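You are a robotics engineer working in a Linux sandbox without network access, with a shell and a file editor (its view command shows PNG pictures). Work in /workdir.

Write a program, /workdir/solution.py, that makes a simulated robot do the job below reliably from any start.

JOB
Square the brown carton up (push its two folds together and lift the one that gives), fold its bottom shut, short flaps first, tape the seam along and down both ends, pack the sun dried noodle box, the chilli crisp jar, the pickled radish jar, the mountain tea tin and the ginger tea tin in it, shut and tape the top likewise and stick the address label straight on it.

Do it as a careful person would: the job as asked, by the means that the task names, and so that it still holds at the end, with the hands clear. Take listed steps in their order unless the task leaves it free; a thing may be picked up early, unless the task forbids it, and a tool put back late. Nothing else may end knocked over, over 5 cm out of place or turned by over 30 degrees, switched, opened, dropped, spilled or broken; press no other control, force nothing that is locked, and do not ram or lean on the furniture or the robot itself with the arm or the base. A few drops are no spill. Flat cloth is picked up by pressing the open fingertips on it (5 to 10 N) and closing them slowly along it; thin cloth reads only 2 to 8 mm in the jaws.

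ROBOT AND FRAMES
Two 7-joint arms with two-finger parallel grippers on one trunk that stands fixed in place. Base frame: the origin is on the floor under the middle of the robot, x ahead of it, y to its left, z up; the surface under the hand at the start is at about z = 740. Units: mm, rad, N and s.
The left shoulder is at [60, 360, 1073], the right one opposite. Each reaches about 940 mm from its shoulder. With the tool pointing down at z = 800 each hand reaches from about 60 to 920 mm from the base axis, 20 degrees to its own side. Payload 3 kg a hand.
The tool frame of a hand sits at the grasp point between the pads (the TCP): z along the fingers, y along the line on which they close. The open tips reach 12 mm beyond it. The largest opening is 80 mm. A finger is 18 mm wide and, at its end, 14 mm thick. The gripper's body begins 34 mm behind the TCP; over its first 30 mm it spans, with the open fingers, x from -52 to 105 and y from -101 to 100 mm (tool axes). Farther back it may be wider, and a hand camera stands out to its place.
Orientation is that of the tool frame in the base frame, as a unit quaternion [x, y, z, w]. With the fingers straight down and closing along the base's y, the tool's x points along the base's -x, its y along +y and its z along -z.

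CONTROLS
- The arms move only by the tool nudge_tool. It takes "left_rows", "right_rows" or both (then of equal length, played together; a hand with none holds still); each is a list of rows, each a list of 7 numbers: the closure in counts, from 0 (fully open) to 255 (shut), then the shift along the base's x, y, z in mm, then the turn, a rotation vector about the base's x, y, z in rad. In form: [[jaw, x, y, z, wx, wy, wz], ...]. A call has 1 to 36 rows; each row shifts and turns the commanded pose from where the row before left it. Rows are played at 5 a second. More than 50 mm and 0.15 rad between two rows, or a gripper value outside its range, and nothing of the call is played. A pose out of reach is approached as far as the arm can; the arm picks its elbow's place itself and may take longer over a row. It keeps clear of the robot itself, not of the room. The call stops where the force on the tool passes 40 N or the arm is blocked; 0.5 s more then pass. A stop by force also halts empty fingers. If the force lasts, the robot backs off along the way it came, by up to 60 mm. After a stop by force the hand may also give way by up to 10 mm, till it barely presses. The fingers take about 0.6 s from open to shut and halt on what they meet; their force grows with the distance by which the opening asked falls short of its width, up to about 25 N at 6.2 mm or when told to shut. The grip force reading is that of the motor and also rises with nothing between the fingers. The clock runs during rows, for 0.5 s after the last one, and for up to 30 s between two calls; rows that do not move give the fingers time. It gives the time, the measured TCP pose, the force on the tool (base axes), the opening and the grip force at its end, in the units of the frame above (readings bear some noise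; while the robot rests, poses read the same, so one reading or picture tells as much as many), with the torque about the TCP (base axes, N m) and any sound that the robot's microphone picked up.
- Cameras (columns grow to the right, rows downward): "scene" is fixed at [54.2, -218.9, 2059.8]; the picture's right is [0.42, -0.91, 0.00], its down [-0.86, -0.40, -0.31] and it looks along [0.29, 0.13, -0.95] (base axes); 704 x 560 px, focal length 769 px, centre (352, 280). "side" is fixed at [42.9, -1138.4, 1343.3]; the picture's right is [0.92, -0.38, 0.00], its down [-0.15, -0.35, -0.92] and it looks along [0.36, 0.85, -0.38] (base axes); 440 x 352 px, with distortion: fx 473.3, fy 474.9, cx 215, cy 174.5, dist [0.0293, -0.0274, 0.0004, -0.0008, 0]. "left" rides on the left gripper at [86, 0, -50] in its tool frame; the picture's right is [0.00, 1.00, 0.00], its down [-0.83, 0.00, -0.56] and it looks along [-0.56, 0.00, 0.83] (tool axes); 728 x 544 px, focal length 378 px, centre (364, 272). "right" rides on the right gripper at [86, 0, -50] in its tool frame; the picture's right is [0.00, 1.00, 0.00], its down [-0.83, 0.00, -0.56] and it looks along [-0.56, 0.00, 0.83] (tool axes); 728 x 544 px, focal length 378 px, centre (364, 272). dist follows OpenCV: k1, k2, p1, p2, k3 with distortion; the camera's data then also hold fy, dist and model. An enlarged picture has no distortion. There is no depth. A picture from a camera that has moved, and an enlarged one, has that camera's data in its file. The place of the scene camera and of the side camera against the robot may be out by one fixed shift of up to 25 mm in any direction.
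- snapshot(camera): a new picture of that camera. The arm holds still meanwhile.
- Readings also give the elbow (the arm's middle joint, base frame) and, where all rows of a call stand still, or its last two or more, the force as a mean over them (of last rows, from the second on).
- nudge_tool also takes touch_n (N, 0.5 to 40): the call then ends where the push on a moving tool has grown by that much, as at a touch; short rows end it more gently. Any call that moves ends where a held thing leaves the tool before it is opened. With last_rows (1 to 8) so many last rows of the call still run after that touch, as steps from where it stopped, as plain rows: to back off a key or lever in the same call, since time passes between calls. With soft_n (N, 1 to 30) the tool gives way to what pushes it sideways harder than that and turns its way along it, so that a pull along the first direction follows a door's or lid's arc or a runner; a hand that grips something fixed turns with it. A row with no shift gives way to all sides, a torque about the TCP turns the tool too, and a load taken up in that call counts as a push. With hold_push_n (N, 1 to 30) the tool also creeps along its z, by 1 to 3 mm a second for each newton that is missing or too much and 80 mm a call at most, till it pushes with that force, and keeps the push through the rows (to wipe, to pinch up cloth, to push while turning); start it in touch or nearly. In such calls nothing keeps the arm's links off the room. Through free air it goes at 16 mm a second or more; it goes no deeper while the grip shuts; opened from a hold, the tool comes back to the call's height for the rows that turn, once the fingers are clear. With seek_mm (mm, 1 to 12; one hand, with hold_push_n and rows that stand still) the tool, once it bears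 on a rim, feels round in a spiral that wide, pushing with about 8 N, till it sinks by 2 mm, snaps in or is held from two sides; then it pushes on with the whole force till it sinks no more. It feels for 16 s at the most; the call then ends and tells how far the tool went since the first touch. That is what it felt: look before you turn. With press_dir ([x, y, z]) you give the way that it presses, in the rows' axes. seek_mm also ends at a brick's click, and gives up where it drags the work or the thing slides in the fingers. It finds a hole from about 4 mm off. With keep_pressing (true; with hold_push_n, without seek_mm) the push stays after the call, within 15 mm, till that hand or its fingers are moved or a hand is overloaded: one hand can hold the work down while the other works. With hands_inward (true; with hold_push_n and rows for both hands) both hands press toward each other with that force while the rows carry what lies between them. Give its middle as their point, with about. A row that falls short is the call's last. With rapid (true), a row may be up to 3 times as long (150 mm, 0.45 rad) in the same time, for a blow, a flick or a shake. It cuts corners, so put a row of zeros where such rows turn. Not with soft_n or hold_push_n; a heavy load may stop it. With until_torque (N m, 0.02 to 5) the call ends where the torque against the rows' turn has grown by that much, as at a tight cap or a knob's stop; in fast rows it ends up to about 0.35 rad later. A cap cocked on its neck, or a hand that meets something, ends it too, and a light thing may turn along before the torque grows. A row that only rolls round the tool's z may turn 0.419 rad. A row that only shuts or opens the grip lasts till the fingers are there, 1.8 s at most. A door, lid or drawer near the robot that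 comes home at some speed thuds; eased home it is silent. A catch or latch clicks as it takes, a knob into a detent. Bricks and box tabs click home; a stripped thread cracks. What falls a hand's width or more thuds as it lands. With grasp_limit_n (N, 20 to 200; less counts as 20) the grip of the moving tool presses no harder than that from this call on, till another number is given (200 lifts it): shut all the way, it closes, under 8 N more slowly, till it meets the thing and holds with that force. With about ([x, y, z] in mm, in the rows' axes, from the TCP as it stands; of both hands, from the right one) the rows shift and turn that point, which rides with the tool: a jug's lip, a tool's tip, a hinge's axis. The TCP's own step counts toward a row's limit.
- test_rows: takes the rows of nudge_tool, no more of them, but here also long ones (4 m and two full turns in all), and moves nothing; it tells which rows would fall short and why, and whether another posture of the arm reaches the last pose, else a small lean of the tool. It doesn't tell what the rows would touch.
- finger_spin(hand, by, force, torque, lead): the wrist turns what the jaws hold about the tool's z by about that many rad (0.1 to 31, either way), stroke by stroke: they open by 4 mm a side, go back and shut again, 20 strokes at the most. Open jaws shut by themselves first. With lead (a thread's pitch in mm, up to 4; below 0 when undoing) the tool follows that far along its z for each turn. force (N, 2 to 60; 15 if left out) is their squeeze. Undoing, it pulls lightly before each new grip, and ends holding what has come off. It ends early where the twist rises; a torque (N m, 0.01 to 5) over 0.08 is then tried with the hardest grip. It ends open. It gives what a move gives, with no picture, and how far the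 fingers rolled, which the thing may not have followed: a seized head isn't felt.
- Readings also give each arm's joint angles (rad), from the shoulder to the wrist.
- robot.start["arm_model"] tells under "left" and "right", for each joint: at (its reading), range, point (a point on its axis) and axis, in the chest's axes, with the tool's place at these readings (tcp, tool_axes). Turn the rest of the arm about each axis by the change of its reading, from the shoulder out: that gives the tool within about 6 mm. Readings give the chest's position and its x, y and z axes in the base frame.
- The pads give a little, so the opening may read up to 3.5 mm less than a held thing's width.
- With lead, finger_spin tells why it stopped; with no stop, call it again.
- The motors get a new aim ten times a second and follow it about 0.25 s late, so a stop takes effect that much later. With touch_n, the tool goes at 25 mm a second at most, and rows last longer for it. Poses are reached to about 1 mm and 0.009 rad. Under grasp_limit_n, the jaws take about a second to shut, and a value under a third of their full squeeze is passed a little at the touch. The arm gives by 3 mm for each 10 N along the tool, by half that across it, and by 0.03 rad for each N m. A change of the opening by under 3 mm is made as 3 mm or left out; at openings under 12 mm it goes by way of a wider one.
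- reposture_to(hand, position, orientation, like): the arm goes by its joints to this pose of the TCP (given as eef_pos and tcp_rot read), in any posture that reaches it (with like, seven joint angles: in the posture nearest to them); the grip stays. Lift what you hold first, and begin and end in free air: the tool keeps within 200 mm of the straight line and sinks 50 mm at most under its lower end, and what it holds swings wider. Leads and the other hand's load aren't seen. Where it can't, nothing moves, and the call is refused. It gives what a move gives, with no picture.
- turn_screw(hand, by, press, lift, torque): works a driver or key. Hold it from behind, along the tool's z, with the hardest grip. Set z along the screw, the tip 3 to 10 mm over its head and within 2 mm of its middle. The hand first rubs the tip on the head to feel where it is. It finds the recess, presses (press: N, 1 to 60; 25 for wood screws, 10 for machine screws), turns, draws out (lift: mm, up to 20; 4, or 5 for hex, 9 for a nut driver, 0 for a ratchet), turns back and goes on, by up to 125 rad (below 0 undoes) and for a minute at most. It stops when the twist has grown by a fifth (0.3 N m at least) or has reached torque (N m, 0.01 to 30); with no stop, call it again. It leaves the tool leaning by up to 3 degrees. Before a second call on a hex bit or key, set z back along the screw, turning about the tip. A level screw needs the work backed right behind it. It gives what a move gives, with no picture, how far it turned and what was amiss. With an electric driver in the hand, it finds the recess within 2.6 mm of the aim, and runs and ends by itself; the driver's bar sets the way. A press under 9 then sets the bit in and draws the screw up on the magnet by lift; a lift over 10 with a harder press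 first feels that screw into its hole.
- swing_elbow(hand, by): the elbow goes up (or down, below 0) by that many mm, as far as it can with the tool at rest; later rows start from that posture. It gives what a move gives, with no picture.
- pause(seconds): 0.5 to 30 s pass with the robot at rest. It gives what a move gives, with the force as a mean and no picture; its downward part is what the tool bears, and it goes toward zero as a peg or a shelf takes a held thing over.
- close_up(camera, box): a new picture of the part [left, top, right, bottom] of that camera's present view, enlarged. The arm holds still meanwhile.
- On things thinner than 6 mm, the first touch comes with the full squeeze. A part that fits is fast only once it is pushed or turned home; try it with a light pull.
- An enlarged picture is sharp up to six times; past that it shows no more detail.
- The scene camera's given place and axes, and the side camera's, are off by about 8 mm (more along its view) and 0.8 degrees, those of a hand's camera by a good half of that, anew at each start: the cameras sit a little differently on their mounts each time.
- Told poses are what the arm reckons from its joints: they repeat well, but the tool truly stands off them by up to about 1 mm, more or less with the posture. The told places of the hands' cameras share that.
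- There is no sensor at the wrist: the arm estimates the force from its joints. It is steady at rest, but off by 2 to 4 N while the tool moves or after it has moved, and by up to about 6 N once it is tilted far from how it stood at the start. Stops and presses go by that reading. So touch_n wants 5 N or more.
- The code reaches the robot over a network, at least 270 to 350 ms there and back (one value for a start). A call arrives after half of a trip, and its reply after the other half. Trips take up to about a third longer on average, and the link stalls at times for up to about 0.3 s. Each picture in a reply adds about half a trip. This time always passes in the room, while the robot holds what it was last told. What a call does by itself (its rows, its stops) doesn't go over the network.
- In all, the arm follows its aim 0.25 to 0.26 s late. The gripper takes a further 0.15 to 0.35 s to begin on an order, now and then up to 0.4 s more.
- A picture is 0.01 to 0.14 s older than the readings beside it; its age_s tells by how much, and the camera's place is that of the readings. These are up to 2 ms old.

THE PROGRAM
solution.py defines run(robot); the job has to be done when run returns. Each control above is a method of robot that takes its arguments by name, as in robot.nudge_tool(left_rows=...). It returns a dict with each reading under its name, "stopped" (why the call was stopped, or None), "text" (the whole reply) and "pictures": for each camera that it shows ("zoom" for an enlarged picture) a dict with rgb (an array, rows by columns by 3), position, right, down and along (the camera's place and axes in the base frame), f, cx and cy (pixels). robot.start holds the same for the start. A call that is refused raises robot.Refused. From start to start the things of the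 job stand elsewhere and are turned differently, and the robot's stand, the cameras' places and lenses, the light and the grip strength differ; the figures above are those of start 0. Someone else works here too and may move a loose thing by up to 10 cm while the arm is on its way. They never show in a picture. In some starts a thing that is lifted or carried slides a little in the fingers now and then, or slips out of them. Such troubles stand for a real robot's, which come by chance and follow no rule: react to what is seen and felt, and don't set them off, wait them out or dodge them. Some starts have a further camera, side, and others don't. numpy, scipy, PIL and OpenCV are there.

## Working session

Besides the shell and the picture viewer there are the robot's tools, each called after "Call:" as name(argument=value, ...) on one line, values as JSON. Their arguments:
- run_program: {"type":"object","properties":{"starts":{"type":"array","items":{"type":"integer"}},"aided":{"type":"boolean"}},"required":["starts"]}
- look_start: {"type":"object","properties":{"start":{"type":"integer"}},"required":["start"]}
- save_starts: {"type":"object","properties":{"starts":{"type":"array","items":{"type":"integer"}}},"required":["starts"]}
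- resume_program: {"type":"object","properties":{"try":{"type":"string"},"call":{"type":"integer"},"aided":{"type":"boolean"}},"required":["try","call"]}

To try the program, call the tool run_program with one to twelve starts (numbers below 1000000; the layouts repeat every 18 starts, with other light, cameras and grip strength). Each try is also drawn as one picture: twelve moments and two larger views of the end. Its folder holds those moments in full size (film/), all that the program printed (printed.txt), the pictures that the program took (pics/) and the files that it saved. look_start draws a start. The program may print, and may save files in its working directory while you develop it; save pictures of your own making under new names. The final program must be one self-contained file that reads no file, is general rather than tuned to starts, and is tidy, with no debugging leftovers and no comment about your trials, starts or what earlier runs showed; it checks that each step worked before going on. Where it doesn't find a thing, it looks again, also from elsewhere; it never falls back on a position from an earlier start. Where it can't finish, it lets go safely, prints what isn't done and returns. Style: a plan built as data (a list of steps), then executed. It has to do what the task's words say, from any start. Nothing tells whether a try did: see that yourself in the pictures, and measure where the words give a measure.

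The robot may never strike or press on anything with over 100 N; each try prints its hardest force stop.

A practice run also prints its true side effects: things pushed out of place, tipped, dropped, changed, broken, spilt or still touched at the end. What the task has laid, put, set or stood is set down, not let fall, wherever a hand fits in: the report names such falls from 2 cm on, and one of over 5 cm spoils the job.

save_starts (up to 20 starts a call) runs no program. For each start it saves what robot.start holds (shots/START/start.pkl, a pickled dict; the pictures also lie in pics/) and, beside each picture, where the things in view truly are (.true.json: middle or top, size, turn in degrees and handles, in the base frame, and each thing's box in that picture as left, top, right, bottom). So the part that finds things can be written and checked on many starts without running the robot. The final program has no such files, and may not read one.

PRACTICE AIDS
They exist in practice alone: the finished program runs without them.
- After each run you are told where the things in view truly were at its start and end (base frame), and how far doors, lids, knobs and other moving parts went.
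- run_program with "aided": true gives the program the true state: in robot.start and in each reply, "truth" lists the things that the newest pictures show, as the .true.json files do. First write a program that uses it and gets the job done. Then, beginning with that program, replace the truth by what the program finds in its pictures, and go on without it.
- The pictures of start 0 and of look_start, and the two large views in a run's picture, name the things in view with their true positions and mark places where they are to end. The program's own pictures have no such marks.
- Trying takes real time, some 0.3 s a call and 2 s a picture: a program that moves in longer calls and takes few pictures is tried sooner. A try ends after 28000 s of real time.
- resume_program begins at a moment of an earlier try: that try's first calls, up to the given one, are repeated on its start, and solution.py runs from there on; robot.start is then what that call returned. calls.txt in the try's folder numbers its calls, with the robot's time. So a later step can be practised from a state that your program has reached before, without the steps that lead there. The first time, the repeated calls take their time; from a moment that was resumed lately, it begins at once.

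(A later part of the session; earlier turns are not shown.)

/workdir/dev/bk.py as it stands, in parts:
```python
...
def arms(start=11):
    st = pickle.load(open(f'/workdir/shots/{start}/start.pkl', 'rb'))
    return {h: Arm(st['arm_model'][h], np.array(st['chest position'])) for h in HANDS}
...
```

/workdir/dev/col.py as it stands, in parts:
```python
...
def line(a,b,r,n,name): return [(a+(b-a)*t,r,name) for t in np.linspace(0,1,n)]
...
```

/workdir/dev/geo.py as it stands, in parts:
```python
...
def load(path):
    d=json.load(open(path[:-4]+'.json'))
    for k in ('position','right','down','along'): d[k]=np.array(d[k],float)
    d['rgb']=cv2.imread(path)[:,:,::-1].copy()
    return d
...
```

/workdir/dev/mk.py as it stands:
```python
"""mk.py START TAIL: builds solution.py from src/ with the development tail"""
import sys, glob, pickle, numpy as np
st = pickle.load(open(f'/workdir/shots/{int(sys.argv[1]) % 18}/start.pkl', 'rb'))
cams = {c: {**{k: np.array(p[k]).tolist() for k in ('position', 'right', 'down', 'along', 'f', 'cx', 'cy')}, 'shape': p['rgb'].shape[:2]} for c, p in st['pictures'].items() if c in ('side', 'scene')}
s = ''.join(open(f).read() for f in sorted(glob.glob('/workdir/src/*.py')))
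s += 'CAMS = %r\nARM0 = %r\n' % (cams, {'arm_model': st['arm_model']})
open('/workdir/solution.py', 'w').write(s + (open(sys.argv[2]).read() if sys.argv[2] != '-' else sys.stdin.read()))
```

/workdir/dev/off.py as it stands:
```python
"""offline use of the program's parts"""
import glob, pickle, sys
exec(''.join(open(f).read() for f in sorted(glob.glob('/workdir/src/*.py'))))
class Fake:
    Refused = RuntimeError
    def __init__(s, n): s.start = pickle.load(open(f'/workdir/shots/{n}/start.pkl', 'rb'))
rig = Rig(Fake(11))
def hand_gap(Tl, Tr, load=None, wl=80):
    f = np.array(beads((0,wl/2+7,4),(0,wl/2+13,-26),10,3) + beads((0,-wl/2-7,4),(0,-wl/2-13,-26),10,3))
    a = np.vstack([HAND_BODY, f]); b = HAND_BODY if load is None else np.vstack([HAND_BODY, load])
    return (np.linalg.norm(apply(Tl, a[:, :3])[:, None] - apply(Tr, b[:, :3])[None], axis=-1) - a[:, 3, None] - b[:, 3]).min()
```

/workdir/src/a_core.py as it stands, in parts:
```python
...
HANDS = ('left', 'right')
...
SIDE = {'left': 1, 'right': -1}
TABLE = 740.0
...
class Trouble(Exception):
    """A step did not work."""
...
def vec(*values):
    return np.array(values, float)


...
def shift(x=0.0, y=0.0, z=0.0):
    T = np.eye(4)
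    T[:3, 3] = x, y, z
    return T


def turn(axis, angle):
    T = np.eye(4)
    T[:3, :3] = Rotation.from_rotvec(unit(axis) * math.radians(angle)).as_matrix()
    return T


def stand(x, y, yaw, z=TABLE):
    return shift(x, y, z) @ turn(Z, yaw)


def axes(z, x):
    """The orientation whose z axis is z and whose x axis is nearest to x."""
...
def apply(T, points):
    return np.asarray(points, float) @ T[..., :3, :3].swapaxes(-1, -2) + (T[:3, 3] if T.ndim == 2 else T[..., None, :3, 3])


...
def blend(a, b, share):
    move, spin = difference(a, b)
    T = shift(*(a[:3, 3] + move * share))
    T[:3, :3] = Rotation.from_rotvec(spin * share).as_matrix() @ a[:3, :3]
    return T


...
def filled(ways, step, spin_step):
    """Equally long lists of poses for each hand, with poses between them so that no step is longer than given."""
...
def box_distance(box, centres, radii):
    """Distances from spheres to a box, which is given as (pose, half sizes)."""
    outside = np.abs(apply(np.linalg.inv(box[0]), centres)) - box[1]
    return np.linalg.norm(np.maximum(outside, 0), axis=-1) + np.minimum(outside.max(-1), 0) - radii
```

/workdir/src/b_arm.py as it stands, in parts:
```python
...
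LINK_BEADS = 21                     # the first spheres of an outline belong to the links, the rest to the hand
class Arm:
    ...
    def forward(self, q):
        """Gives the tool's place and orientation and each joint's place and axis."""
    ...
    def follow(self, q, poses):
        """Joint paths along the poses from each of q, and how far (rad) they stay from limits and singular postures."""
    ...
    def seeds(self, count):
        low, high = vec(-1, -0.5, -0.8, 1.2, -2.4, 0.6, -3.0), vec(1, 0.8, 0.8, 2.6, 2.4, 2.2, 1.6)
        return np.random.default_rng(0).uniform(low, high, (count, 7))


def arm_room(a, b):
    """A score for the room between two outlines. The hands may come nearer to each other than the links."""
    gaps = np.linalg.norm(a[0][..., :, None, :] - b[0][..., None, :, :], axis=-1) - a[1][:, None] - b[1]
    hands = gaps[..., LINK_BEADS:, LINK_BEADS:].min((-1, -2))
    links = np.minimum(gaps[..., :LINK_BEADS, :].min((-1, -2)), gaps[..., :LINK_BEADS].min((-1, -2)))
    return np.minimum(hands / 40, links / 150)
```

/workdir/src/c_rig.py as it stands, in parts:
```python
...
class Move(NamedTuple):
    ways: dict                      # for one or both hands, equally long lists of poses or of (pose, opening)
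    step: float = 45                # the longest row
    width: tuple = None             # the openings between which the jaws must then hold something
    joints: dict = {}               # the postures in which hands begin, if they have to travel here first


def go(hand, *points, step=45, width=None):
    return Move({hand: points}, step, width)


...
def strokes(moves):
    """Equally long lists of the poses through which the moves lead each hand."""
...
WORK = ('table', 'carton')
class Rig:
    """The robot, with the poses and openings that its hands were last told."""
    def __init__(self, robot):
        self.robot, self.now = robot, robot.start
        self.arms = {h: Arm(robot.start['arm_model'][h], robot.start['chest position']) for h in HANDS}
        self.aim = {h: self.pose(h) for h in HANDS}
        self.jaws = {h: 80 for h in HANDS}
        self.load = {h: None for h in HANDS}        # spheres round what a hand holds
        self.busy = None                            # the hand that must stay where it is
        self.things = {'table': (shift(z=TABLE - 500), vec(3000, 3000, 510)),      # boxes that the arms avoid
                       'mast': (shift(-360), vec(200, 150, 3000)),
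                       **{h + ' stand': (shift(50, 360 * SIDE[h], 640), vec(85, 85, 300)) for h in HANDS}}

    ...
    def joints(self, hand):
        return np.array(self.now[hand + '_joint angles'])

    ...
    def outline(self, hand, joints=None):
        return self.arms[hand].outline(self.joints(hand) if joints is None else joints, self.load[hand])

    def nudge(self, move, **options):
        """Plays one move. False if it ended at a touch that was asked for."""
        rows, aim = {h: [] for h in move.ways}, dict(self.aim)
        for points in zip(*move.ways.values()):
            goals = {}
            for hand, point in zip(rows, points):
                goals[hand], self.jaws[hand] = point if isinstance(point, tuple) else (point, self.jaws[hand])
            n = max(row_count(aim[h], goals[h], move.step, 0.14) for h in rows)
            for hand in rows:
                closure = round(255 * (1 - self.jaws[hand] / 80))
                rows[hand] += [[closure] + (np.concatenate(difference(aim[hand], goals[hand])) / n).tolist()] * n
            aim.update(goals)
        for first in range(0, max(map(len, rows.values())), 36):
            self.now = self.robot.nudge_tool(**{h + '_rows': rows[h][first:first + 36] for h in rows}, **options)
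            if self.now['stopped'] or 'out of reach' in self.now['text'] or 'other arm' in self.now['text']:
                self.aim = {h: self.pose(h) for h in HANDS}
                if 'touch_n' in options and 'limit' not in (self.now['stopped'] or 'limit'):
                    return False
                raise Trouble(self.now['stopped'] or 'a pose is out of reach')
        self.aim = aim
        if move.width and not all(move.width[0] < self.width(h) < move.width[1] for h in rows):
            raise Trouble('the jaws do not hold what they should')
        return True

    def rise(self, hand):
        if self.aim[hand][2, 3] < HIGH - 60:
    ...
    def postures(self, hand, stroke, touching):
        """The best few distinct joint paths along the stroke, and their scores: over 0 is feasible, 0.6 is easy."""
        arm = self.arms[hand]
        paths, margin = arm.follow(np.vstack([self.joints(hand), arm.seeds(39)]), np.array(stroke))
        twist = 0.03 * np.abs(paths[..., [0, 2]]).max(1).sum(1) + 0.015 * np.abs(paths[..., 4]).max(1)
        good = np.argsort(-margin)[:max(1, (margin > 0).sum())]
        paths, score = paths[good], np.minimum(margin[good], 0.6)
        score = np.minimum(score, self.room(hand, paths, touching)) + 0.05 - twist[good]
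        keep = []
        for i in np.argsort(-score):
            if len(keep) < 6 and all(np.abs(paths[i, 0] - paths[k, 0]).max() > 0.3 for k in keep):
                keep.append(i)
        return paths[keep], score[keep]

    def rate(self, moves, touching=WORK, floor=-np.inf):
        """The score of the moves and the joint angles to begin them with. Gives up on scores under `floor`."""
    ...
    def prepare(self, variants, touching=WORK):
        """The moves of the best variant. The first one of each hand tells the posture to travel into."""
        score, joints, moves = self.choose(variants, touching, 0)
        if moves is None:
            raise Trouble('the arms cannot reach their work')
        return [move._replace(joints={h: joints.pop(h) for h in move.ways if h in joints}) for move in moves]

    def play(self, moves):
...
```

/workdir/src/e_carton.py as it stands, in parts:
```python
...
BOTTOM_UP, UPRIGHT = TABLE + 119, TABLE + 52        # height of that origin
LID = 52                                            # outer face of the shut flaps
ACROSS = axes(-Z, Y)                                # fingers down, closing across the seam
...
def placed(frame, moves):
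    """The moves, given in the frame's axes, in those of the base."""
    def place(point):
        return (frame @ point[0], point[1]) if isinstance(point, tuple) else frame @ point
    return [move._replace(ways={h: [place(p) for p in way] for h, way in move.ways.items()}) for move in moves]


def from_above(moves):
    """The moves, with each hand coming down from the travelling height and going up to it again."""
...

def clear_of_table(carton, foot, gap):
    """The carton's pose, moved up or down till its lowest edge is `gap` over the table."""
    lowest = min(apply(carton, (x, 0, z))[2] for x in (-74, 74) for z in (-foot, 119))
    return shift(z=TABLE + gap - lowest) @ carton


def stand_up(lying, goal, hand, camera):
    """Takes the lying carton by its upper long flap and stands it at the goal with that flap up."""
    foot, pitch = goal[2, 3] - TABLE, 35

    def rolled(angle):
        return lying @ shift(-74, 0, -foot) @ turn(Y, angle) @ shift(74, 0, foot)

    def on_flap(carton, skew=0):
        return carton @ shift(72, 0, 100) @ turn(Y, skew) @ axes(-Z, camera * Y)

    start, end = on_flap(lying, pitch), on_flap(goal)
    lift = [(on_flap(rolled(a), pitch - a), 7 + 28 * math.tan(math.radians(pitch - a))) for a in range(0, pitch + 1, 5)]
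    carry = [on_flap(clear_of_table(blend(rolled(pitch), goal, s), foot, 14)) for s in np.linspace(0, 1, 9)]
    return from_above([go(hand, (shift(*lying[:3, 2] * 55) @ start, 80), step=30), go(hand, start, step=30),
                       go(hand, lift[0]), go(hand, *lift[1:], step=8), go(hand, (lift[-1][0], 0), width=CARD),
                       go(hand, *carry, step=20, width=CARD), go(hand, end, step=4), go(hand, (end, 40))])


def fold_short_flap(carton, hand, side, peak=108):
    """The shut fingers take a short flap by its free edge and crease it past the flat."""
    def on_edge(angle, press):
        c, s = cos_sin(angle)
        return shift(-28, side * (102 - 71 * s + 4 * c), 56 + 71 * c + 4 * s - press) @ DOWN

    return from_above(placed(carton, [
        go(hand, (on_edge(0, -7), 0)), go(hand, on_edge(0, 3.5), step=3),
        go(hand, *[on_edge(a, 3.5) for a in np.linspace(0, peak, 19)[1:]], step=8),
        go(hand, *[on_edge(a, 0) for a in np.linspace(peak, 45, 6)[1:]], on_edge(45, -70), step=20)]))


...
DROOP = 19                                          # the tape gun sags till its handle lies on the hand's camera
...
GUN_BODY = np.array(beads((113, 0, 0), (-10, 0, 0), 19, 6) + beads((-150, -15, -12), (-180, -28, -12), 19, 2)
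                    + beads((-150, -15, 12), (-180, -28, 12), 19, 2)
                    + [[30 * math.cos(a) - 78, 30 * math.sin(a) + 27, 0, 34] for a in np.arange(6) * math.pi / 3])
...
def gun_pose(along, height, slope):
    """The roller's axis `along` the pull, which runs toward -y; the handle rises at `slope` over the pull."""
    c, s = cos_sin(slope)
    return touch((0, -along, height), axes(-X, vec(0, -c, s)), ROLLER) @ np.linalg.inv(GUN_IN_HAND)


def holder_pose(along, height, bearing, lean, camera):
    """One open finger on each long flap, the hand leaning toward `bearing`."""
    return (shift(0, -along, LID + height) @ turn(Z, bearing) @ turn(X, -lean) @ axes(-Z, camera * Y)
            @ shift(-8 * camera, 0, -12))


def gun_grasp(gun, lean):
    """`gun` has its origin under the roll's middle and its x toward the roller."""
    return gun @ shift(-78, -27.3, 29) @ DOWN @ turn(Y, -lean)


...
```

View /workdir/pics/m.png

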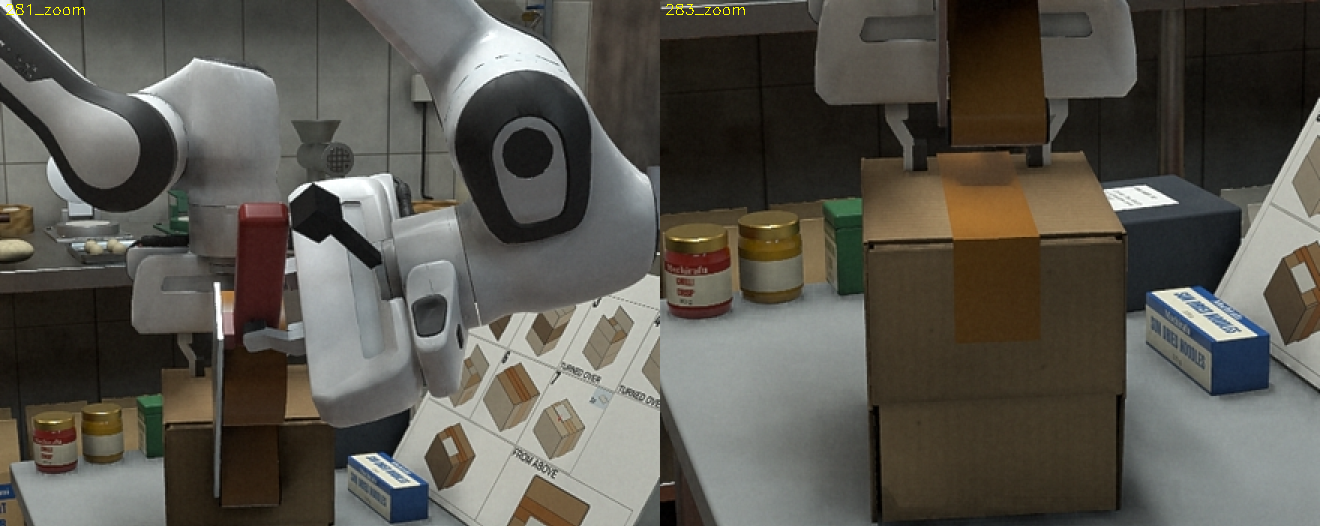

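```bash
cd /workdir; python3 - <<'E'
import re
p='src/c_rig.py'; s=open(p).read()
s=s.replace("""    joints: dict = {}               # the postures in which hands begin, if they have to travel here first


def go(hand, *points, step=45, width=None):
    return Move({hand: points}, step, width)
""","""    sound: str = None               # what must be heard during it
    joints: dict = {}               # the postures in which hands begin, if they have to travel here first


def go(hand, *points, step=45, width=None, sound=None):
    return Move({hand: points}, step, width, sound)


def both(place, *values, step=45):
    \"\"\"A move of both hands through place(hand, value) for each value.\"\"\"
    return Move({hand: [place(hand, value) for value in values] for hand in HANDS}, step)
""")
s=s.replace("""        for first in range(0, max(map(len, rows.values())), 36):
            self.now = self.robot.nudge_tool(**{h + '_rows': rows[h][first:first + 36] for h in rows}, **options)
""","""        self.heard = ''
        for first in range(0, max(map(len, rows.values())), 36):
            self.now = self.robot.nudge_tool(**{h + '_rows': rows[h][first:first + 36] for h in rows}, **options)
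            self.heard += ''.join(line for line in self.now['text'].splitlines() if line.startswith('heard'))
""")
s=s.replace("""            raise Trouble('the jaws do not hold what they should')
""","""            raise Trouble('the jaws do not hold what they should')
        if move.sound and move.sound not in self.heard:
            raise Trouble('no %s was heard' % move.sound)
""")
s=s.replace("""        self.busy = None                            # the hand that must stay where it is
""","""        self.busy = None                            # the hand that must stay where it is
        self.heard = ''
""")
s=s.replace("""        paths, margin = arm.follow(np.vstack([self.joints(hand), arm.seeds(39)]), np.array(stroke))
""","""        paths, margin = arm.follow(np.vstack([self.joints(hand), arm.seeds(39 * (hand != self.busy))]), np.array(stroke))
""")
s=s.replace("""        return [move._replace(joints={h: joints.pop(h) for h in move.ways if h in joints}) for move in moves]
""","""        joints.pop(self.busy, None)
        return [move._replace(joints={h: joints.pop(h) for h in move.ways if h in joints}) for move in moves]
""")
open(p,'w').write(s)
p='src/e_carton.py'; s=open(p).read()
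s=s.replace("""def fold_short_flap(""","""def tip_over(carton, lying, lean):
    \"\"\"Both hands squeeze the standing carton's ends at the near upper corner and lay it down away from the robot.\"\"\"
    def at_corner(hand, frame, gap, back=0):
        side = SIDE[hand]
        return (frame @ shift(-74, side * (114 + gap), LID) @ turn(Y, -lean) @ turn(Y, 0) @ shift(20 * math.sin(math.radians(2 * (45 - lean))), 0, back - 27)
                @ axes(-Z, side * Y))

    way = [clear_of_table(blend(carton, lying, s), LID, 8) for s in np.linspace(0, 1, 16)]
    return from_above([both(lambda hand, back: (at_corner(hand, carton, 14, back), 0), 70),
                       both(lambda hand, back: at_corner(hand, carton, 14, back), 0, step=20),
                       both(lambda hand, gap: at_corner(hand, carton, gap), -3, step=3),
                       both(lambda hand, frame: at_corner(hand, frame, -3), *way, step=10),
                       both(lambda hand, gap: at_corner(hand, lying, gap), -3, 14, step=3),
                       both(lambda hand, back: at_corner(hand, lying, 14, back), 60, step=20)])


def fold_short_flap(""")
s=s.replace("""    lowest = min(apply(carton, (x, 0, z))[2] for x in (-74, 74) for z in (-foot, 119))
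""","""    lowest = min(apply(carton, (x, 0, z))[2] for x in (-74, 74) for z in (-foot, head))
""").replace("def clear_of_table(carton, foot, gap):","def clear_of_table(carton, foot, head, gap):").replace("goal, s), foot, 14)","goal, s), foot, 119, 14)").replace("lying, s), LID, 8)","lying, s), 119, LID, 8)")
s+='''

def put_gun(gun):
    grasp = gun_grasp(gun, DROOP)
    return from_above([go('right', shift(z=40) @ grasp, step=20), go('right', shift(z=1) @ grasp, step=5),
                       go('right', (grasp, 50)), go('right', grasp @ shift(z=-50), step=15)])


def hold_lid(carton):
    """The left hand presses both long flaps shut and leans out of the gun's way."""
    return placed(carton, [
        go('left', (holder_pose(62, 150), 64)), go('left', holder_pose(62, 55)), go('left', holder_pose(62, 5), step=8),
        go('left', (holder_pose(62, 5), 50), *[holder_pose(62, 5 - 6 * s, s) for s in (0.25, 0.5, 0.75, 1)], step=8),
        go('left', holder_pose(62, -5, 1), step=8)])


def lay_tape(carton, first, last):
    """Up one end, along the seam and down the other end, with the handle at slopes from `first` to `last`."""
    def gun(*points, step=4, sound=None):
        return go('right', *[gun_pose(*point) for point in points], step=step, sound=sound)

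    lifted = holder_pose(62, 30, 1)
    return placed(carton, [
        gun((-150, 110, first), step=45), gun((-150, 4, first), (-124, 4, first), step=20),
        gun((-106, 4, first), (-102, 40, first), step=3, sound='rip'), gun((-121, 42, first), (-121, 68, 95), step=8),
        gun((-95, 68, 95), (-92, 60, 95), (-80, 60, 95)),
        go('left', lifted, step=10), go('left', shift(-90, 0, 20) @ lifted, shift(-150, 170, 60) @ lifted, step=25),
        gun((0, 60, 85), (70, 60, 72), step=8, sound='rip'),
        go('left', (holder_pose(-70, 50), 64), step=30), go('left', holder_pose(-70, 5), holder_pose(-70, -5), step=6),
        gun((102, 60, 70), (124, 61, 65)), gun((124, 58, last), (122, 42, last), step=15),
        gun((111, 42, last), (108, 6, last), step=3, sound='rip'), gun((112, 5, 40), (112, 5, 54), step=8, sound='snap'),
        gun((140, 5, 45), (160, 130, 65), step=20), go('left', holder_pose(-70, 40), step=10)])
'''
s=s.replace('''def holder_pose(along, height, bearing, lean, camera):
    """One open finger on each long flap, the hand leaning toward `bearing`."""
    return (shift(0, -along, LID + height) @ turn(Z, bearing) @ turn(X, -lean) @ axes(-Z, camera * Y)
            @ shift(-8 * camera, 0, -12))''','''def holder_pose(along, height, aside=0):
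    """One open finger on each long flap; as `aside` goes to 1 the hand turns and leans toward the robot."""
    return shift(0, -along, LID + height) @ turn(Z, 55 * aside) @ turn(X, -25 * aside) @ ACROSS @ shift(-8, 0, -12)''')
s=s.replace("@ turn(Y, -lean) @ turn(Y, 0) @ shift(20 * math.sin(math.radians(2 * (45 - lean))), 0, back - 27)","@ shift(19, 0, -19) @ turn(Y, -lean) @ shift(z=back)").replace("frame @ shift(-74, side * (114 + gap), LID) @ shift(19, 0, -19)","frame @ shift(-55, side * (114 + gap), 33)")
open(p,'w').write(s)
E
cat > /tmp/s.py <<'E'
exec(open('/workdir/dev/off.py').read()); Rig.choose=_choose
rig.things['leaflet'] = (stand(774,-150,0, 873) @ shift(-48) @ turn(Y, 20), vec(5, 210, 141)); rig.things['feeder'] = (stand(660, 147, 4, 777), vec(60, 60, 38))
import time
F = stand(436,-142,-13,BOTTOM_UP); rig.things['carton'] = (F, vec(76,106,119))
t=time.time()
for lean in (45,35,25,15,55):
    print(lean, [round(rig.rate(tip_over(F, stand(436+dx,-142,-13,TABLE+74)@turn(Y,90), lean))[0],2) for dx in (-40,0,40)])
rig.load['right']=GUN_BODY
for x,y,yaw in ((436,-142,-13),(436,-142,-28),(436,-180,-28),(400,-180,-28),(400,-220,-20),(400,-180,-40),(436,-250,-20),(400,-300,-10)):
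  F = stand(x,y,yaw,BOTTOM_UP); rig.things['carton'] = (F, vec(76,106,119))
  print(x,y,yaw,[[round(rig.rate(hold_lid(F)+lay_tape(F,a,b))[0],2) for b in (30,15)] for a in (95,115,130,145)])
print(time.time()-t)
E
OMP_NUM_THREADS=1 python3 /tmp/s.py
```

```text
45 [np.float64(-24.5), np.float64(-24.5), np.float64(-24.5)]
35 [np.float64(-13.04), np.float64(-13.05), np.float64(-13.05)]
25 [np.float64(-5.59), np.float64(-8.11), np.float64(-12.41)]
15 [np.float64(-6.38), np.float64(-10.68), np.float64(-14.03)]
55 [np.float64(-50.76), np.float64(-55.2), np.float64(-59.22)]
436 -142 -13 [[np.float64(0.03), np.float64(0.03)], [np.float64(-2.1), np.float64(-2.11)], [np.float64(-6.32), np.float64(-6.33)], [np.float64(-11.27), np.float64(-11.27)]]
436 -142 -28 [[np.float64(0.03), np.float64(0.03)], [np.float64(-2.3), np.float64(-2.31)], [np.float64(-6.85), np.float64(-6.85)], [np.float64(-12.31), np.float64(-12.31)]]
436 -180 -28 [[np.float64(0.03), np.float64(0.03)], [np.float64(-0.27), np.float64(-0.27)], [np.float64(-4.73), np.float64(-4.74)], [np.float64(-10.48), np.float64(-10.48)]]
400 -180 -28 [[np.float64(0.03), np.float64(0.03)], [np.float64(-0.27), np.float64(-0.27)], [np.float64(-0.37), np.float64(-0.37)], [np.float64(-8.01), np.float64(-8.01)]]
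400 -220 -20 [[np.float64(0.03), np.float64(0.03)], [np.float64(-0.27), np.float64(-0.27)], [np.float64(-0.14), np.float64(-0.14)], [np.float64(-4.7), np.float64(-4.7)]]
400 -180 -40 [[np.float64(0.03), np.float64(0.03)], [np.float64(-0.27), np.float64(-0.27)], [np.float64(-0.2), np.float64(-0.21)], [np.float64(-8.12), np.float64(-8.12)]]
436 -250 -20 [[np.float64(0.03), np.float64(0.03)], [np.float64(-0.27), np.float64(-0.27)], [np.float64(-0.71), np.float64(-0.71)], [np.float64(-6.43), np.float64(-6.43)]]
400 -300 -10 [[np.float64(-2.47), np.float64(-2.47)], [np.float64(-2.47), np.float64(-2.47)], [np.float64(-2.47), np.float64(-2.47)], [np.float64(-2.47), np.float64(-2.47)]]
12.03055715560913
```

```bash
cd /workdir; cat >> dev/off.py <<'E'
Rig.choose = _choose
def why(moves, touching=WORK):
    ways = filled(strokes(moves), 70, 0.3); best = {}
    for hand, stroke in ways.items():
        arm = rig.arms[hand]; paths, sc = rig.postures(hand, stroke, touching); best[hand] = paths; q = paths[0]
        err = np.linalg.norm(arm.forward(q)[0] - np.array(stroke)[:, :3, 3], axis=1)
        free = np.minimum(q - arm.limits[:, 0], arm.limits[:, 1] - q); k = np.unravel_index(free.argmin(), free.shape)
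        c, r = rig.outline(hand, q)
        rooms = {n: (round(box_distance(b, c, r)[:, :LINK_BEADS].min()), round(box_distance(b, c, r)[:, LINK_BEADS:].min())) for n, b in rig.things.items()}
        print(hand, np.round(sc, 2).tolist(), 'err %.0f at %d/%d' % (err.max(), err.argmax(), len(q)), stroke[err.argmax()][:3, 3], 'limit j%d %.2f at %d' % (k[1] + 1, free.min(), k[0]), 'j4min %.2f j6 %.2f' % (q[:, 3].min(), np.abs(q[:, 5]).min()), {n: v for n, v in rooms.items() if v[0] < 60 or (v[1] < 40 and n not in touching)})
    if len(best) == 2:
        room = arm_room(rig.outline('left', best['left'][0]), rig.outline('right', best['right'][0])); print('arms', np.round(room, 2).tolist())
def scene11():
    rig.things['leaflet'] = (stand(774,-150,0, 873) @ shift(-48) @ turn(Y, 20), vec(5, 210, 141)); rig.things['feeder'] = (stand(660, 147, 4, 777), vec(60, 60, 38))
E
cat > /tmp/s.py <<'E'
exec(open('/workdir/dev/off.py').read()); scene11()
F = stand(436,-142,-13,BOTTOM_UP); rig.things['carton'] = (F, vec(76,106,119))
why(tip_over(F, stand(436,-142,-13,TABLE+74)@turn(Y,90), 35))
rig.load['right']=GUN_BODY
why(hold_lid(F)+lay_tape(F,95,15))
F = stand(400,-220,-20,BOTTOM_UP); rig.things['carton'] = (F, vec(76,106,119))
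why(hold_lid(F)+lay_tape(F,115,15))
why(hold_lid(F)+lay_tape(F,130,15))
E
OMP_NUM_THREADS=1 python3 /tmp/s.py
```

```text
left [-4.16] err 44 at 23/26 [ 544.8  -35.8 1090. ] limit j4 0.00 at 19 j4min 0.10 j6 0.26 {'leaflet': (12, 6)}
right [-13.05] err 110 at 4/26 [ 314.5 -245.3  949.3] limit j4 0.00 at 2 j4min 1.76 j6 0.89 {}
arms [1.09, 1.09, 1.14, 1.24, 1.44, 1.15, 0.86, 0.86, 0.87, 0.87, 0.87, 0.87, 0.87, 0.87, 0.87, 0.87, 0.87, 0.87, 1.09, 1.31, 1.18, 1.22, 1.25, 1.26, 1.22, 1.2]
left [0.27, 0.25, 0.24, 0.23, 0.07, -0.74] err 0 at 19/42 [ 342.6  -54.5 1000.3] limit j4 0.27 at 20 j4min 1.50 j6 0.25 {'carton': (54, -37)}
right [0.57, 0.56, 0.56, 0.52, 0.46, 0.46] err 0 at 32/42 [ 388.3 -348.4 1062.9] limit j6 0.73 at 41 j4min 1.13 j6 1.92 {}
arms [-0.26, -0.26, -0.18, -0.0, -0.1, -0.1, -0.0, 0.05, 0.14, 0.14, 0.14, -0.05, -0.01, -0.09, -0.04, -0.18, -0.16, -0.08, -0.05, 0.73, 1.04, 1.14, 1.34, 1.44, 1.59, 1.26, 0.95, 0.37, -0.27, 0.03, 0.38, 0.59, 0.78, 1.02, 1.31, 1.34, 1.15, 0.98, 0.85, 0.7, 0.68, 0.74]
left [0.37, 0.36, 0.34, 0.16, -0.71] err 0 at 8/43 [ 380.  -280.   924.3] limit j4 0.39 at 21 j4min 1.26 j6 0.27 {'carton': (53, -37)}
right [0.56, 0.55, 0.48, 0.47, 0.39, 0.29] err 0 at 11/43 [ 484.4   11.9 1070. ] limit j7 0.61 at 0 j4min 1.20 j6 1.99 {}
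arms [-0.47, -0.47, -0.34, -0.23, 0.03, 0.13, 0.22, 0.29, 0.37, 0.36, 0.36, 0.41, 0.34, 0.27, 0.18, 0.05, -0.08, -0.06, 0.15, -0.05, 0.73, 1.04, 1.14, 1.34, 1.44, 1.5, 1.26, 0.95, 0.37, -0.27, 0.03, 0.38, 0.59, 0.78, 1.02, 1.31, 1.34, 1.15, 0.98, 0.85, 0.7, 0.68, 0.74]
left [0.37, 0.36, 0.34, 0.16, -0.71] err 0 at 8/44 [ 380.  -280.   924.3] limit j4 0.39 at 22 j4min 1.26 j6 0.27 {'carton': (53, -37)}
right [0.37, 0.33, 0.27, 0.13] err 0 at 11/44 [ 496.8   45.8 1036.4] limit j7 0.36 at 4 j4min 0.86 j6 2.05 {'leaflet': (37, 29)}
arms [-0.48, -0.48, -0.53, -0.54, -0.4, -0.39, -0.33, -0.29, -0.2, -0.18, -0.18, -0.12, -0.14, 0.1, 0.31, 0.2, 0.05, -0.08, -0.06, 0.15, -0.05, 0.73, 1.04, 1.14, 1.34, 1.44, 1.5, 1.26, 0.95, 0.37, -0.27, 0.03, 0.38, 0.59, 0.78, 1.02, 1.31, 1.34, 1.15, 0.98, 0.85, 0.7, 0.68, 0.74]
```

```bash
cd /workdir; cat > /tmp/s.py <<'E'
exec(open('/workdir/dev/off.py').read()); scene11()
from multiprocessing import Pool
import itertools
rig.load['right']=GUN_BODY
def hp(along,h,b,l,c): return (shift(0, -along, LID + h) @ turn(Z, b) @ turn(X, -l) @ axes(-Z, c * Y) @ shift(-8 * c, 0, -12))
def seq(F,H,s):
    g=lambda *p: go('right',*[gun_pose(*q) for q in p])
    return placed(F,[go('left',hp(H[0],60,0,0,H[3])),go('left',hp(H[0],0,0,0,H[3])),go('left',hp(H[0],0,*H[1:])),g((-150,90,s)),g((-116,0,s)),g((-116,60,100)),g((-85,64,100))])
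HS=[(a,)+h for a in (20,62) for h in ((55,25,1),(55,45,-1),(70,45,-1),(70,25,1),(40,45,-1))]
def f(a):
    x,y,yaw,s=a; F=stand(x,y,yaw,BOTTOM_UP); rig.things['carton']=(F,vec(76,106,52))
    r=[rig.rate(seq(F,H,s),floor=-0.3)[0] for H in HS]
    return a,r
with Pool(2) as p:
    for a,r in p.imap(f,list(itertools.product((380,430,480),(-180,-110),(-15,-30,-45,-60),(130,)))):
        print(a,' '.join('%5.2f'%max(v,-1) for v in r))
print(HS)
E
time OMP_NUM_THREADS=1 python3 /tmp/s.py
```

```text
(380, -180, -15, 130) -0.03 -0.01 -0.04 -0.09  0.10 -0.15 -0.00 -0.01 -0.15  0.04
(380, -180, -30, 130)  0.19  0.27  0.11  0.19  0.27  0.09  0.20 -0.04  0.08  0.27
(380, -180, -45, 130) -0.11 -0.11 -0.11 -0.11 -0.11 -0.11 -0.11 -0.11 -0.11 -0.11
(380, -180, -60, 130) -0.17 -0.17 -0.17 -0.17 -0.17 -0.17 -0.17 -0.17 -0.17 -0.17
(380, -110, -15, 130) -1.00 -1.00 -0.41 -1.00 -1.00 -1.00 -1.00 -1.00 -1.00 -1.00
(380, -110, -30, 130) -1.00 -1.00 -1.00 -1.00 -1.00 -1.00 -1.00 -1.00 -1.00 -1.00
(380, -110, -45, 130) -0.12 -0.11 -0.11 -0.12 -0.11 -0.12 -0.11 -0.11 -0.12 -0.11
(380, -110, -60, 130) -0.17 -0.17 -0.17 -0.17 -0.17 -0.17 -0.17 -0.17 -0.17 -0.17
(430, -180, -15, 130) -1.00 -1.00 -1.00 -1.00 -1.00 -1.00 -1.00 -1.00 -1.00 -1.00
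(430, -180, -30, 130) -1.00 -1.00 -1.00 -1.00 -1.00 -1.00 -1.00 -1.00 -1.00 -1.00
(430, -180, -45, 130) -1.00 -1.00 -1.00 -1.00 -1.00 -1.00 -1.00 -1.00 -1.00 -1.00
(430, -180, -60, 130) -0.44 -0.44 -0.44 -0.44 -0.44 -0.44 -0.44 -0.44 -0.44 -0.44
(430, -110, -15, 130) -1.00 -1.00 -1.00 -1.00 -1.00 -1.00 -1.00 -1.00 -1.00 -1.00
(430, -110, -30, 130) -1.00 -1.00 -1.00 -1.00 -1.00 -1.00 -1.00 -1.00 -1.00 -1.00
(430, -110, -45, 130) -1.00 -1.00 -1.00 -1.00 -1.00 -1.00 -1.00 -1.00 -1.00 -1.00
(430, -110, -60, 130) -1.00 -1.00 -1.00 -1.00 -1.00 -1.00 -1.00 -1.00 -1.00 -1.00
(480, -180, -15, 130) -1.00 -1.00 -1.00 -1.00 -1.00 -1.00 -1.00 -1.00 -1.00 -1.00
(480, -180, -30, 130) -1.00 -1.00 -1.00 -1.00 -1.00 -1.00 -1.00 -1.00 -1.00 -1.00
(480, -180, -45, 130) -1.00 -1.00 -1.00 -1.00 -1.00 -1.00 -1.00 -1.00 -1.00 -1.00
(480, -180, -60, 130) -1.00 -1.00 -1.00 -1.00 -1.00 -1.00 -1.00 -1.00 -1.00 -1.00
(480, -110, -15, 130) -1.00 -1.00 -1.00 -1.00 -1.00 -1.00 -1.00 -1.00 -1.00 -1.00
(480, -110, -30, 130) -1.00 -1.00 -1.00 -1.00 -1.00 -1.00 -1.00 -1.00 -1.00 -1.00
(480, -110, -45, 130) -1.00 -1.00 -1.00 -1.00 -1.00 -1.00 -1.00 -1.00 -1.00 -1.00
(480, -110, -60, 130) -1.00 -1.00 -1.00 -1.00 -1.00 -1.00 -1.00 -1.00 -1.00 -1.00
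[(20, 55, 25, 1), (20, 55, 45, -1), (20, 70, 45, -1), (20, 70, 25, 1), (20, 40, 45, -1), (62, 55, 25, 1), (62, 55, 45, -1), (62, 70, 45, -1), (62, 70, 25, 1), (62, 40, 45, -1)]
real	0m7.518s
user	0m13.923s
sys	0m0.235s
```

```bash
cd /workdir; cat > /tmp/s.py <<'E'
exec(open('/workdir/dev/off.py').read()); scene11()
from multiprocessing import Pool
import itertools
rig.load['right']=GUN_BODY
def hp(along,h,b,l,c): return (shift(0, -along, LID + h) @ turn(Z, b) @ turn(X, -l) @ axes(-Z, c * Y) @ shift(-8 * c, 0, -12))
def seq(F,H,s,e=20):
    g=lambda *p: go('right',*[gun_pose(*q) for q in p]); L=lambda p: go('left',p)
    return placed(F,[L(hp(H[0],60,0,0,H[3])),L(hp(H[0],0,0,0,H[3])),L(hp(H[0],0,*H[1:])),g((-150,90,s)),g((-116,0,s)),g((-116,60,100)),g((-88,64,95)),
        L(shift(-170,0,30)@hp(H[0],0,*H[1:])), L(shift(-190)@hp(-20,40,H[1]/2,0,H[3]) if H[3]==1 else shift(-190)@hp(-20,40,-90,0,-1)), g((85,64,70)), L(shift(-150)@hp(-78,30,0,0,1)), L(hp(-78,0,0,0,1)), g((120,60,65)),g((120,42,e)),g((116,4,e)),g((116,4,54))])
HS=[(62,55,25,1),(62,0,0,1),(62,0,0,-1)]
def f(a):
    x,y,yaw,s=a; F=stand(x,y,yaw+180,BOTTOM_UP); rig.things['carton']=(F,vec(76,106,52))
    r=[rig.rate(seq(F,H,s),floor=-0.3)[0] for H in HS]
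    return a,r
if __name__=='__main__':
  with Pool(2) as p:
    R=dict(p.map(f,list(itertools.product((380,440,500,560),(-180,-110,-40),(-15,0,15,30,45),(130,)))))
  for x in (380,440,500,560):
    for y in (-180,-110,-40): print(x,y,' | '.join(' '.join('%5.2f'%max(v,-1) for v in R[x,y,yaw,130]) for yaw in (-15,0,15,30,45)))
  F=stand(440,-110,210,BOTTOM_UP); rig.things['carton']=(F,vec(76,106,52)); why(seq(F,HS[1],130))
E
time OMP_NUM_THREADS=1 python3 /tmp/s.py
```

```text
380 -180 -1.00 -1.00 -1.00 | -1.00 -1.00 -1.00 | -1.00 -1.00 -1.00 | -1.00 -1.00 -1.00 | -0.75 -0.75 -0.75
380 -110 -1.00 -1.00 -1.00 | -1.00 -1.00 -1.00 | -0.26 -0.26 -0.26 | -0.07 -0.04 -0.04 | -0.11 -0.11 -0.11
380 -40 -1.00 -1.00 -1.00 | -1.00 -1.00 -1.00 | -0.15 -0.51 -0.13 | -0.10 -0.03 -0.03 | -1.00 -1.00 -1.00
440 -180 -1.00 -1.00 -1.00 | -1.00 -1.00 -1.00 | -1.00 -1.00 -1.00 | -0.10 -0.10 -0.10 | -0.69 -0.69 -0.69
440 -110 -1.00 -1.00 -1.00 | -1.00 -1.00 -1.00 | -0.09 -0.07 -0.06 | -0.94 -0.94 -0.94 | -1.00 -1.00 -1.00
440 -40 -0.69 -1.00 -0.58 | -1.00 -1.00 -1.00 | -1.00 -0.58 -0.07 | -0.13 -0.13 -0.13 | -0.11 -0.11 -0.11
500 -180 -1.00 -1.00 -1.00 | -1.00 -1.00 -1.00 | -1.00 -1.00 -1.00 | -0.10 -0.19 -0.27 | -0.12 -0.12 -0.12
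500 -110 -1.00 -1.00 -1.00 | -1.00 -1.00 -1.00 | -0.39 -0.16 -0.20 | -0.10 -0.17 -0.19 | -1.00 -1.00 -1.00
500 -40 -1.00 -0.87 -1.00 | -0.50 -1.00 -1.00 | -0.40 -0.45 -0.16 | -0.09 -0.08 -0.18 | -1.00 -1.00 -1.00
560 -180 -1.00 -1.00 -1.00 | -1.00 -1.00 -1.00 | -1.00 -1.00 -1.00 | -1.00 -1.00 -1.00 | -1.00 -1.00 -1.00
560 -110 -1.00 -1.00 -1.00 | -1.00 -1.00 -1.00 | -1.00 -1.00 -1.00 | -0.61 -0.55 -0.34 | -0.37 -0.31 -0.33
560 -40 -1.00 -1.00 -1.00 | -1.00 -1.00 -1.00 | -1.00 -0.30 -0.29 | -0.30 -0.30 -0.31 | -0.75 -0.75 -0.75
left [0.34, 0.24, 0.12, 0.04] err 0 at 2/32 [405.  -49.4 923. ] limit j7 0.35 at 13 j4min 1.46 j6 0.76 {}
right [-0.94, -0.97] err 0 at 18/32 [ 413.7  -64.4 1108.5] limit j6 0.06 at 28 j4min 1.95 j6 0.06 {'mast': (-87, 201), 'left stand': (32, 102)}
arms [1.72, 1.72, 1.51, 1.51, 1.51, 1.59, 1.55, 1.26, 1.0, 0.78, 0.49, 0.68, 0.96, 1.28, 1.22, 1.11, 0.9, 0.82, 0.72, 0.78, 0.69, 0.57, 0.32, 0.08, -0.09, -0.0, 0.34, 0.5, 0.32, 0.46, 0.62, 0.48]
real	0m8.726s
user	0m16.522s
sys	0m0.221s
```

```bash
cd /workdir; cat > /tmp/t.py <<'E'
def run(robot):
    r = robot.nudge_tool(left_rows=[[255, 0, 0, 0, 0, 0, 0]] * 5, right_rows=[[255, 0, 0, 0, 0, 0, 0]] * 5)
    out = []
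    for k in range(4):
        r = robot.pause(seconds=0.5); out.append((r['left_gripper_force'], r['right_gripper_force'], r['right_grip_width']))
    print(out)
E
python3 dev/mk.py 11 /tmp/t.py
```

```text
(no output)
```

Call:
run_program(starts=[11,29], aided=true)

```text
start 11: the program ran to its end; ended at 8 s after 5 calls; force stops 0; side effects: none; picture: runs/070_start11/film.png
truly, at the start (base frame, mm): brown carton middle [378.0, -52.0, 742.0], turned -90.0 degrees; sun dried noodle box middle [630.0, -45.0, 760.0], turned -90.0 degrees; brown carton inside top [336.0, -52.0, 813.0], turned -90.0 degrees; chilli crisp jar middle [311.0, 208.0, 772.0], turned -33.0 degrees; pickled radish jar middle [332.0, 110.0, 772.0], turned 99.0 degrees; mountain tea tin middle [460.0, 184.0, 774.0], turned -88.0 degrees; ginger tea tin middle [518.0, 116.0, 774.0], turned -79.0 degrees; address label middle [625.0, 143.0, 815.0], turned -86.0 degrees; carton leaflet middle [774.0, -150.0, 873.0], turned -90.0 degrees; brown carton back top flap middle [462.0, -192.0, 751.0], turned to 0.0 degrees (shut 90.0, open 0.0); red tape gun middle [500.0, -369.0, 769.0], turned 7.0 degrees; brown carton right top flap middle [458.0, -222.0, 744.0], turned to -0.0 degrees (shut 90.0, open 0.0); brown carton front top flap middle [461.0, -52.0, 742.0], turned to 0.0 degrees (shut 90.0, open 0.0); brown carton left top flap middle [457.0, -22.0, 748.0], turned to 0.0 degrees (shut 90.0, open 0.0); brown carton back wall middle [378.0, -192.0, 751.0], turned to 178.0 degrees (shut 90.0, open 0.0); brown carton right wall middle [378.0, -222.0, 744.0], turned to 2.0 degrees (shut 90.0, open 0.0)
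truly, at the end (base frame, mm): brown carton middle [378.0, -52.0, 742.0], turned -90.0 degrees; sun dried noodle box middle [630.0, -45.0, 760.0], turned -90.0 degrees; brown carton inside top [336.0, -52.0, 813.0], turned -90.0 degrees; chilli crisp jar middle [311.0, 208.0, 772.0], turned -33.0 degrees; pickled radish jar middle [332.0, 110.0, 772.0], turned 99.0 degrees; mountain tea tin middle [460.0, 184.0, 774.0], turned -88.0 degrees; ginger tea tin middle [518.0, 116.0, 774.0], turned -79.0 degrees; address label middle [625.0, 143.0, 815.0], turned -86.0 degrees; carton leaflet middle [774.0, -150.0, 873.0], turned -90.0 degrees; brown carton back top flap middle [462.0, -192.0, 751.0], turned to 0.0 degrees (shut 90.0, open 0.0); red tape gun middle [500.0, -369.0, 769.0], turned 7.0 degrees; brown carton right top flap middle [458.0, -222.0, 744.0], turned to -0.0 degrees (shut 90.0, open 0.0); brown carton front top flap middle [461.0, -52.0, 742.0], turned to 0.0 degrees (shut 90.0, open 0.0); brown carton left top flap middle [457.0, -22.0, 748.0], turned to 0.0 degrees (shut 90.0, open 0.0); brown carton back wall middle [378.0, -192.0, 751.0], turned to 178.0 degrees (shut 90.0, open 0.0); brown carton right wall middle [378.0, -222.0, 744.0], turned to 2.0 degrees (shut 90.0, open 0.0)
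truly, parts that move: brown carton back top flap turns from 90 (shut) to 0 (open) degrees: 0 at the start, 0 to 0 on the way, 0 at the end; brown carton right top flap turns from 90 (shut) to 0 (open) degrees: -0 at the start, -0 to -0 on the way, -0 at the end; brown carton front top flap turns from 90 (shut) to 0 (open) degrees: 0 at the start, 0 to 0 on the way, 0 at the end; brown carton left top flap turns from 90 (shut) to 0 (open) degrees: 0 at the start, 0 to 0 on the way, 0 at the end; brown carton back wall turns from 90 (shut) to 0 (open) degrees: 178 at the start, 178 to 178 on the way, 178 at the end; brown carton right wall turns from 90 (shut) to 0 (open) degrees: 2 at the start, 2 to 2 on the way, 2 at the end
[(20.8, 20.9, 0.0), (20.4, 20.2, 0.0), (20.1, 19.9, 0.0), (20.0, 20.7, 0.0)]

start 29: the program ran to its end; ended at 8 s after 5 calls; force stops 0; side effects: none; picture: runs/070_start29/film.png
truly, at the start (base frame, mm): sun dried noodle box middle [630.0, -45.0, 760.0], turned -90.0 degrees; brown carton inside top [336.0, -52.0, 813.0], turned -90.0 degrees; chilli crisp jar middle [311.0, 208.0, 772.0], turned -33.0 degrees; pickled radish jar middle [332.0, 110.0, 772.0], turned 99.0 degrees; mountain tea tin middle [460.0, 184.0, 774.0], turned -88.0 degrees; ginger tea tin middle [518.0, 116.0, 774.0], turned -79.0 degrees; address label middle [625.0, 143.0, 815.0], turned -86.0 degrees; carton leaflet middle [774.0, -150.0, 873.0], turned -90.0 degrees; label feeder middle [658.0, 145.0, 777.0], turned -86.0 degrees; brown carton back top flap middle [462.0, -192.0, 751.0], turned to 0.0 degrees (shut 90.0, open 0.0); brown carton right top flap middle [458.0, -222.0, 744.0], turned to -0.0 degrees (shut 90.0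, open 0.0); red tape gun middle [500.0, -369.0, 769.0], turned 7.0 degrees; brown carton front top flap middle [461.0, -52.0, 742.0], turned to 0.0 degrees (shut 90.0, open 0.0); brown carton left top flap middle [457.0, -22.0, 748.0], turned to 0.0 degrees (shut 90.0, open 0.0); brown carton back wall middle [378.0, -192.0, 751.0], turned to 178.0 degrees (shut 90.0, open 0.0); brown carton right wall middle [378.0, -222.0, 744.0], turned to 2.0 degrees (shut 90.0, open 0.0)
truly, at the end (base frame, mm): sun dried noodle box middle [630.0, -45.0, 760.0], turned -90.0 degrees; brown carton inside top [336.0, -52.0, 813.0], turned -90.0 degrees; chilli crisp jar middle [311.0, 208.0, 772.0], turned -33.0 degrees; pickled radish jar middle [332.0, 110.0, 772.0], turned 99.0 degrees; mountain tea tin middle [460.0, 184.0, 774.0], turned -88.0 degrees; ginger tea tin middle [518.0, 116.0, 774.0], turned -79.0 degrees; address label middle [625.0, 143.0, 815.0], turned -86.0 degrees; carton leaflet middle [774.0, -150.0, 873.0], turned -90.0 degrees; label feeder middle [658.0, 145.0, 777.0], turned -86.0 degrees; brown carton back top flap middle [462.0, -192.0, 751.0], turned to 0.0 degrees (shut 90.0, open 0.0); brown carton right top flap middle [458.0, -222.0, 744.0], turned to -0.0 degrees (shut 90.0, open 0.0); red tape gun middle [500.0, -369.0, 769.0], turned 7.0 degrees; brown carton front top flap middle [461.0, -52.0, 742.0], turned to 0.0 degrees (shut 90.0, open 0.0); brown carton left top flap middle [457.0, -22.0, 748.0], turned to 0.0 degrees (shut 90.0, open 0.0); brown carton back wall middle [378.0, -192.0, 751.0], turned to 178.0 degrees (shut 90.0, open 0.0); brown carton right wall middle [378.0, -222.0, 744.0], turned to 2.0 degrees (shut 90.0,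 open 0.0)
truly, parts that move: brown carton back top flap turns from 90 (shut) to 0 (open) degrees: 0 at the start, 0 to 0 on the way, 0 at the end; brown carton right top flap turns from 90 (shut) to 0 (open) degrees: -0 at the start, -0 to -0 on the way, -0 at the end; brown carton front top flap turns from 90 (shut) to 0 (open) degrees: 0 at the start, 0 to 0 on the way, 0 at the end; brown carton left top flap turns from 90 (shut) to 0 (open) degrees: 0 at the start, 0 to 0 on the way, 0 at the end; brown carton back wall turns from 90 (shut) to 0 (open) degrees: 178 at the start, 178 to 178 on the way, 178 at the end; brown carton right wall turns from 90 (shut) to 0 (open) degrees: 2 at the start, 2 to 2 on the way, 2 at the end
[(18.7, 18.1, 0.0), (18.4, 18.7, 0.0), (19.1, 18.2, 0.0), (18.9, 18.4, 0.0)]
```

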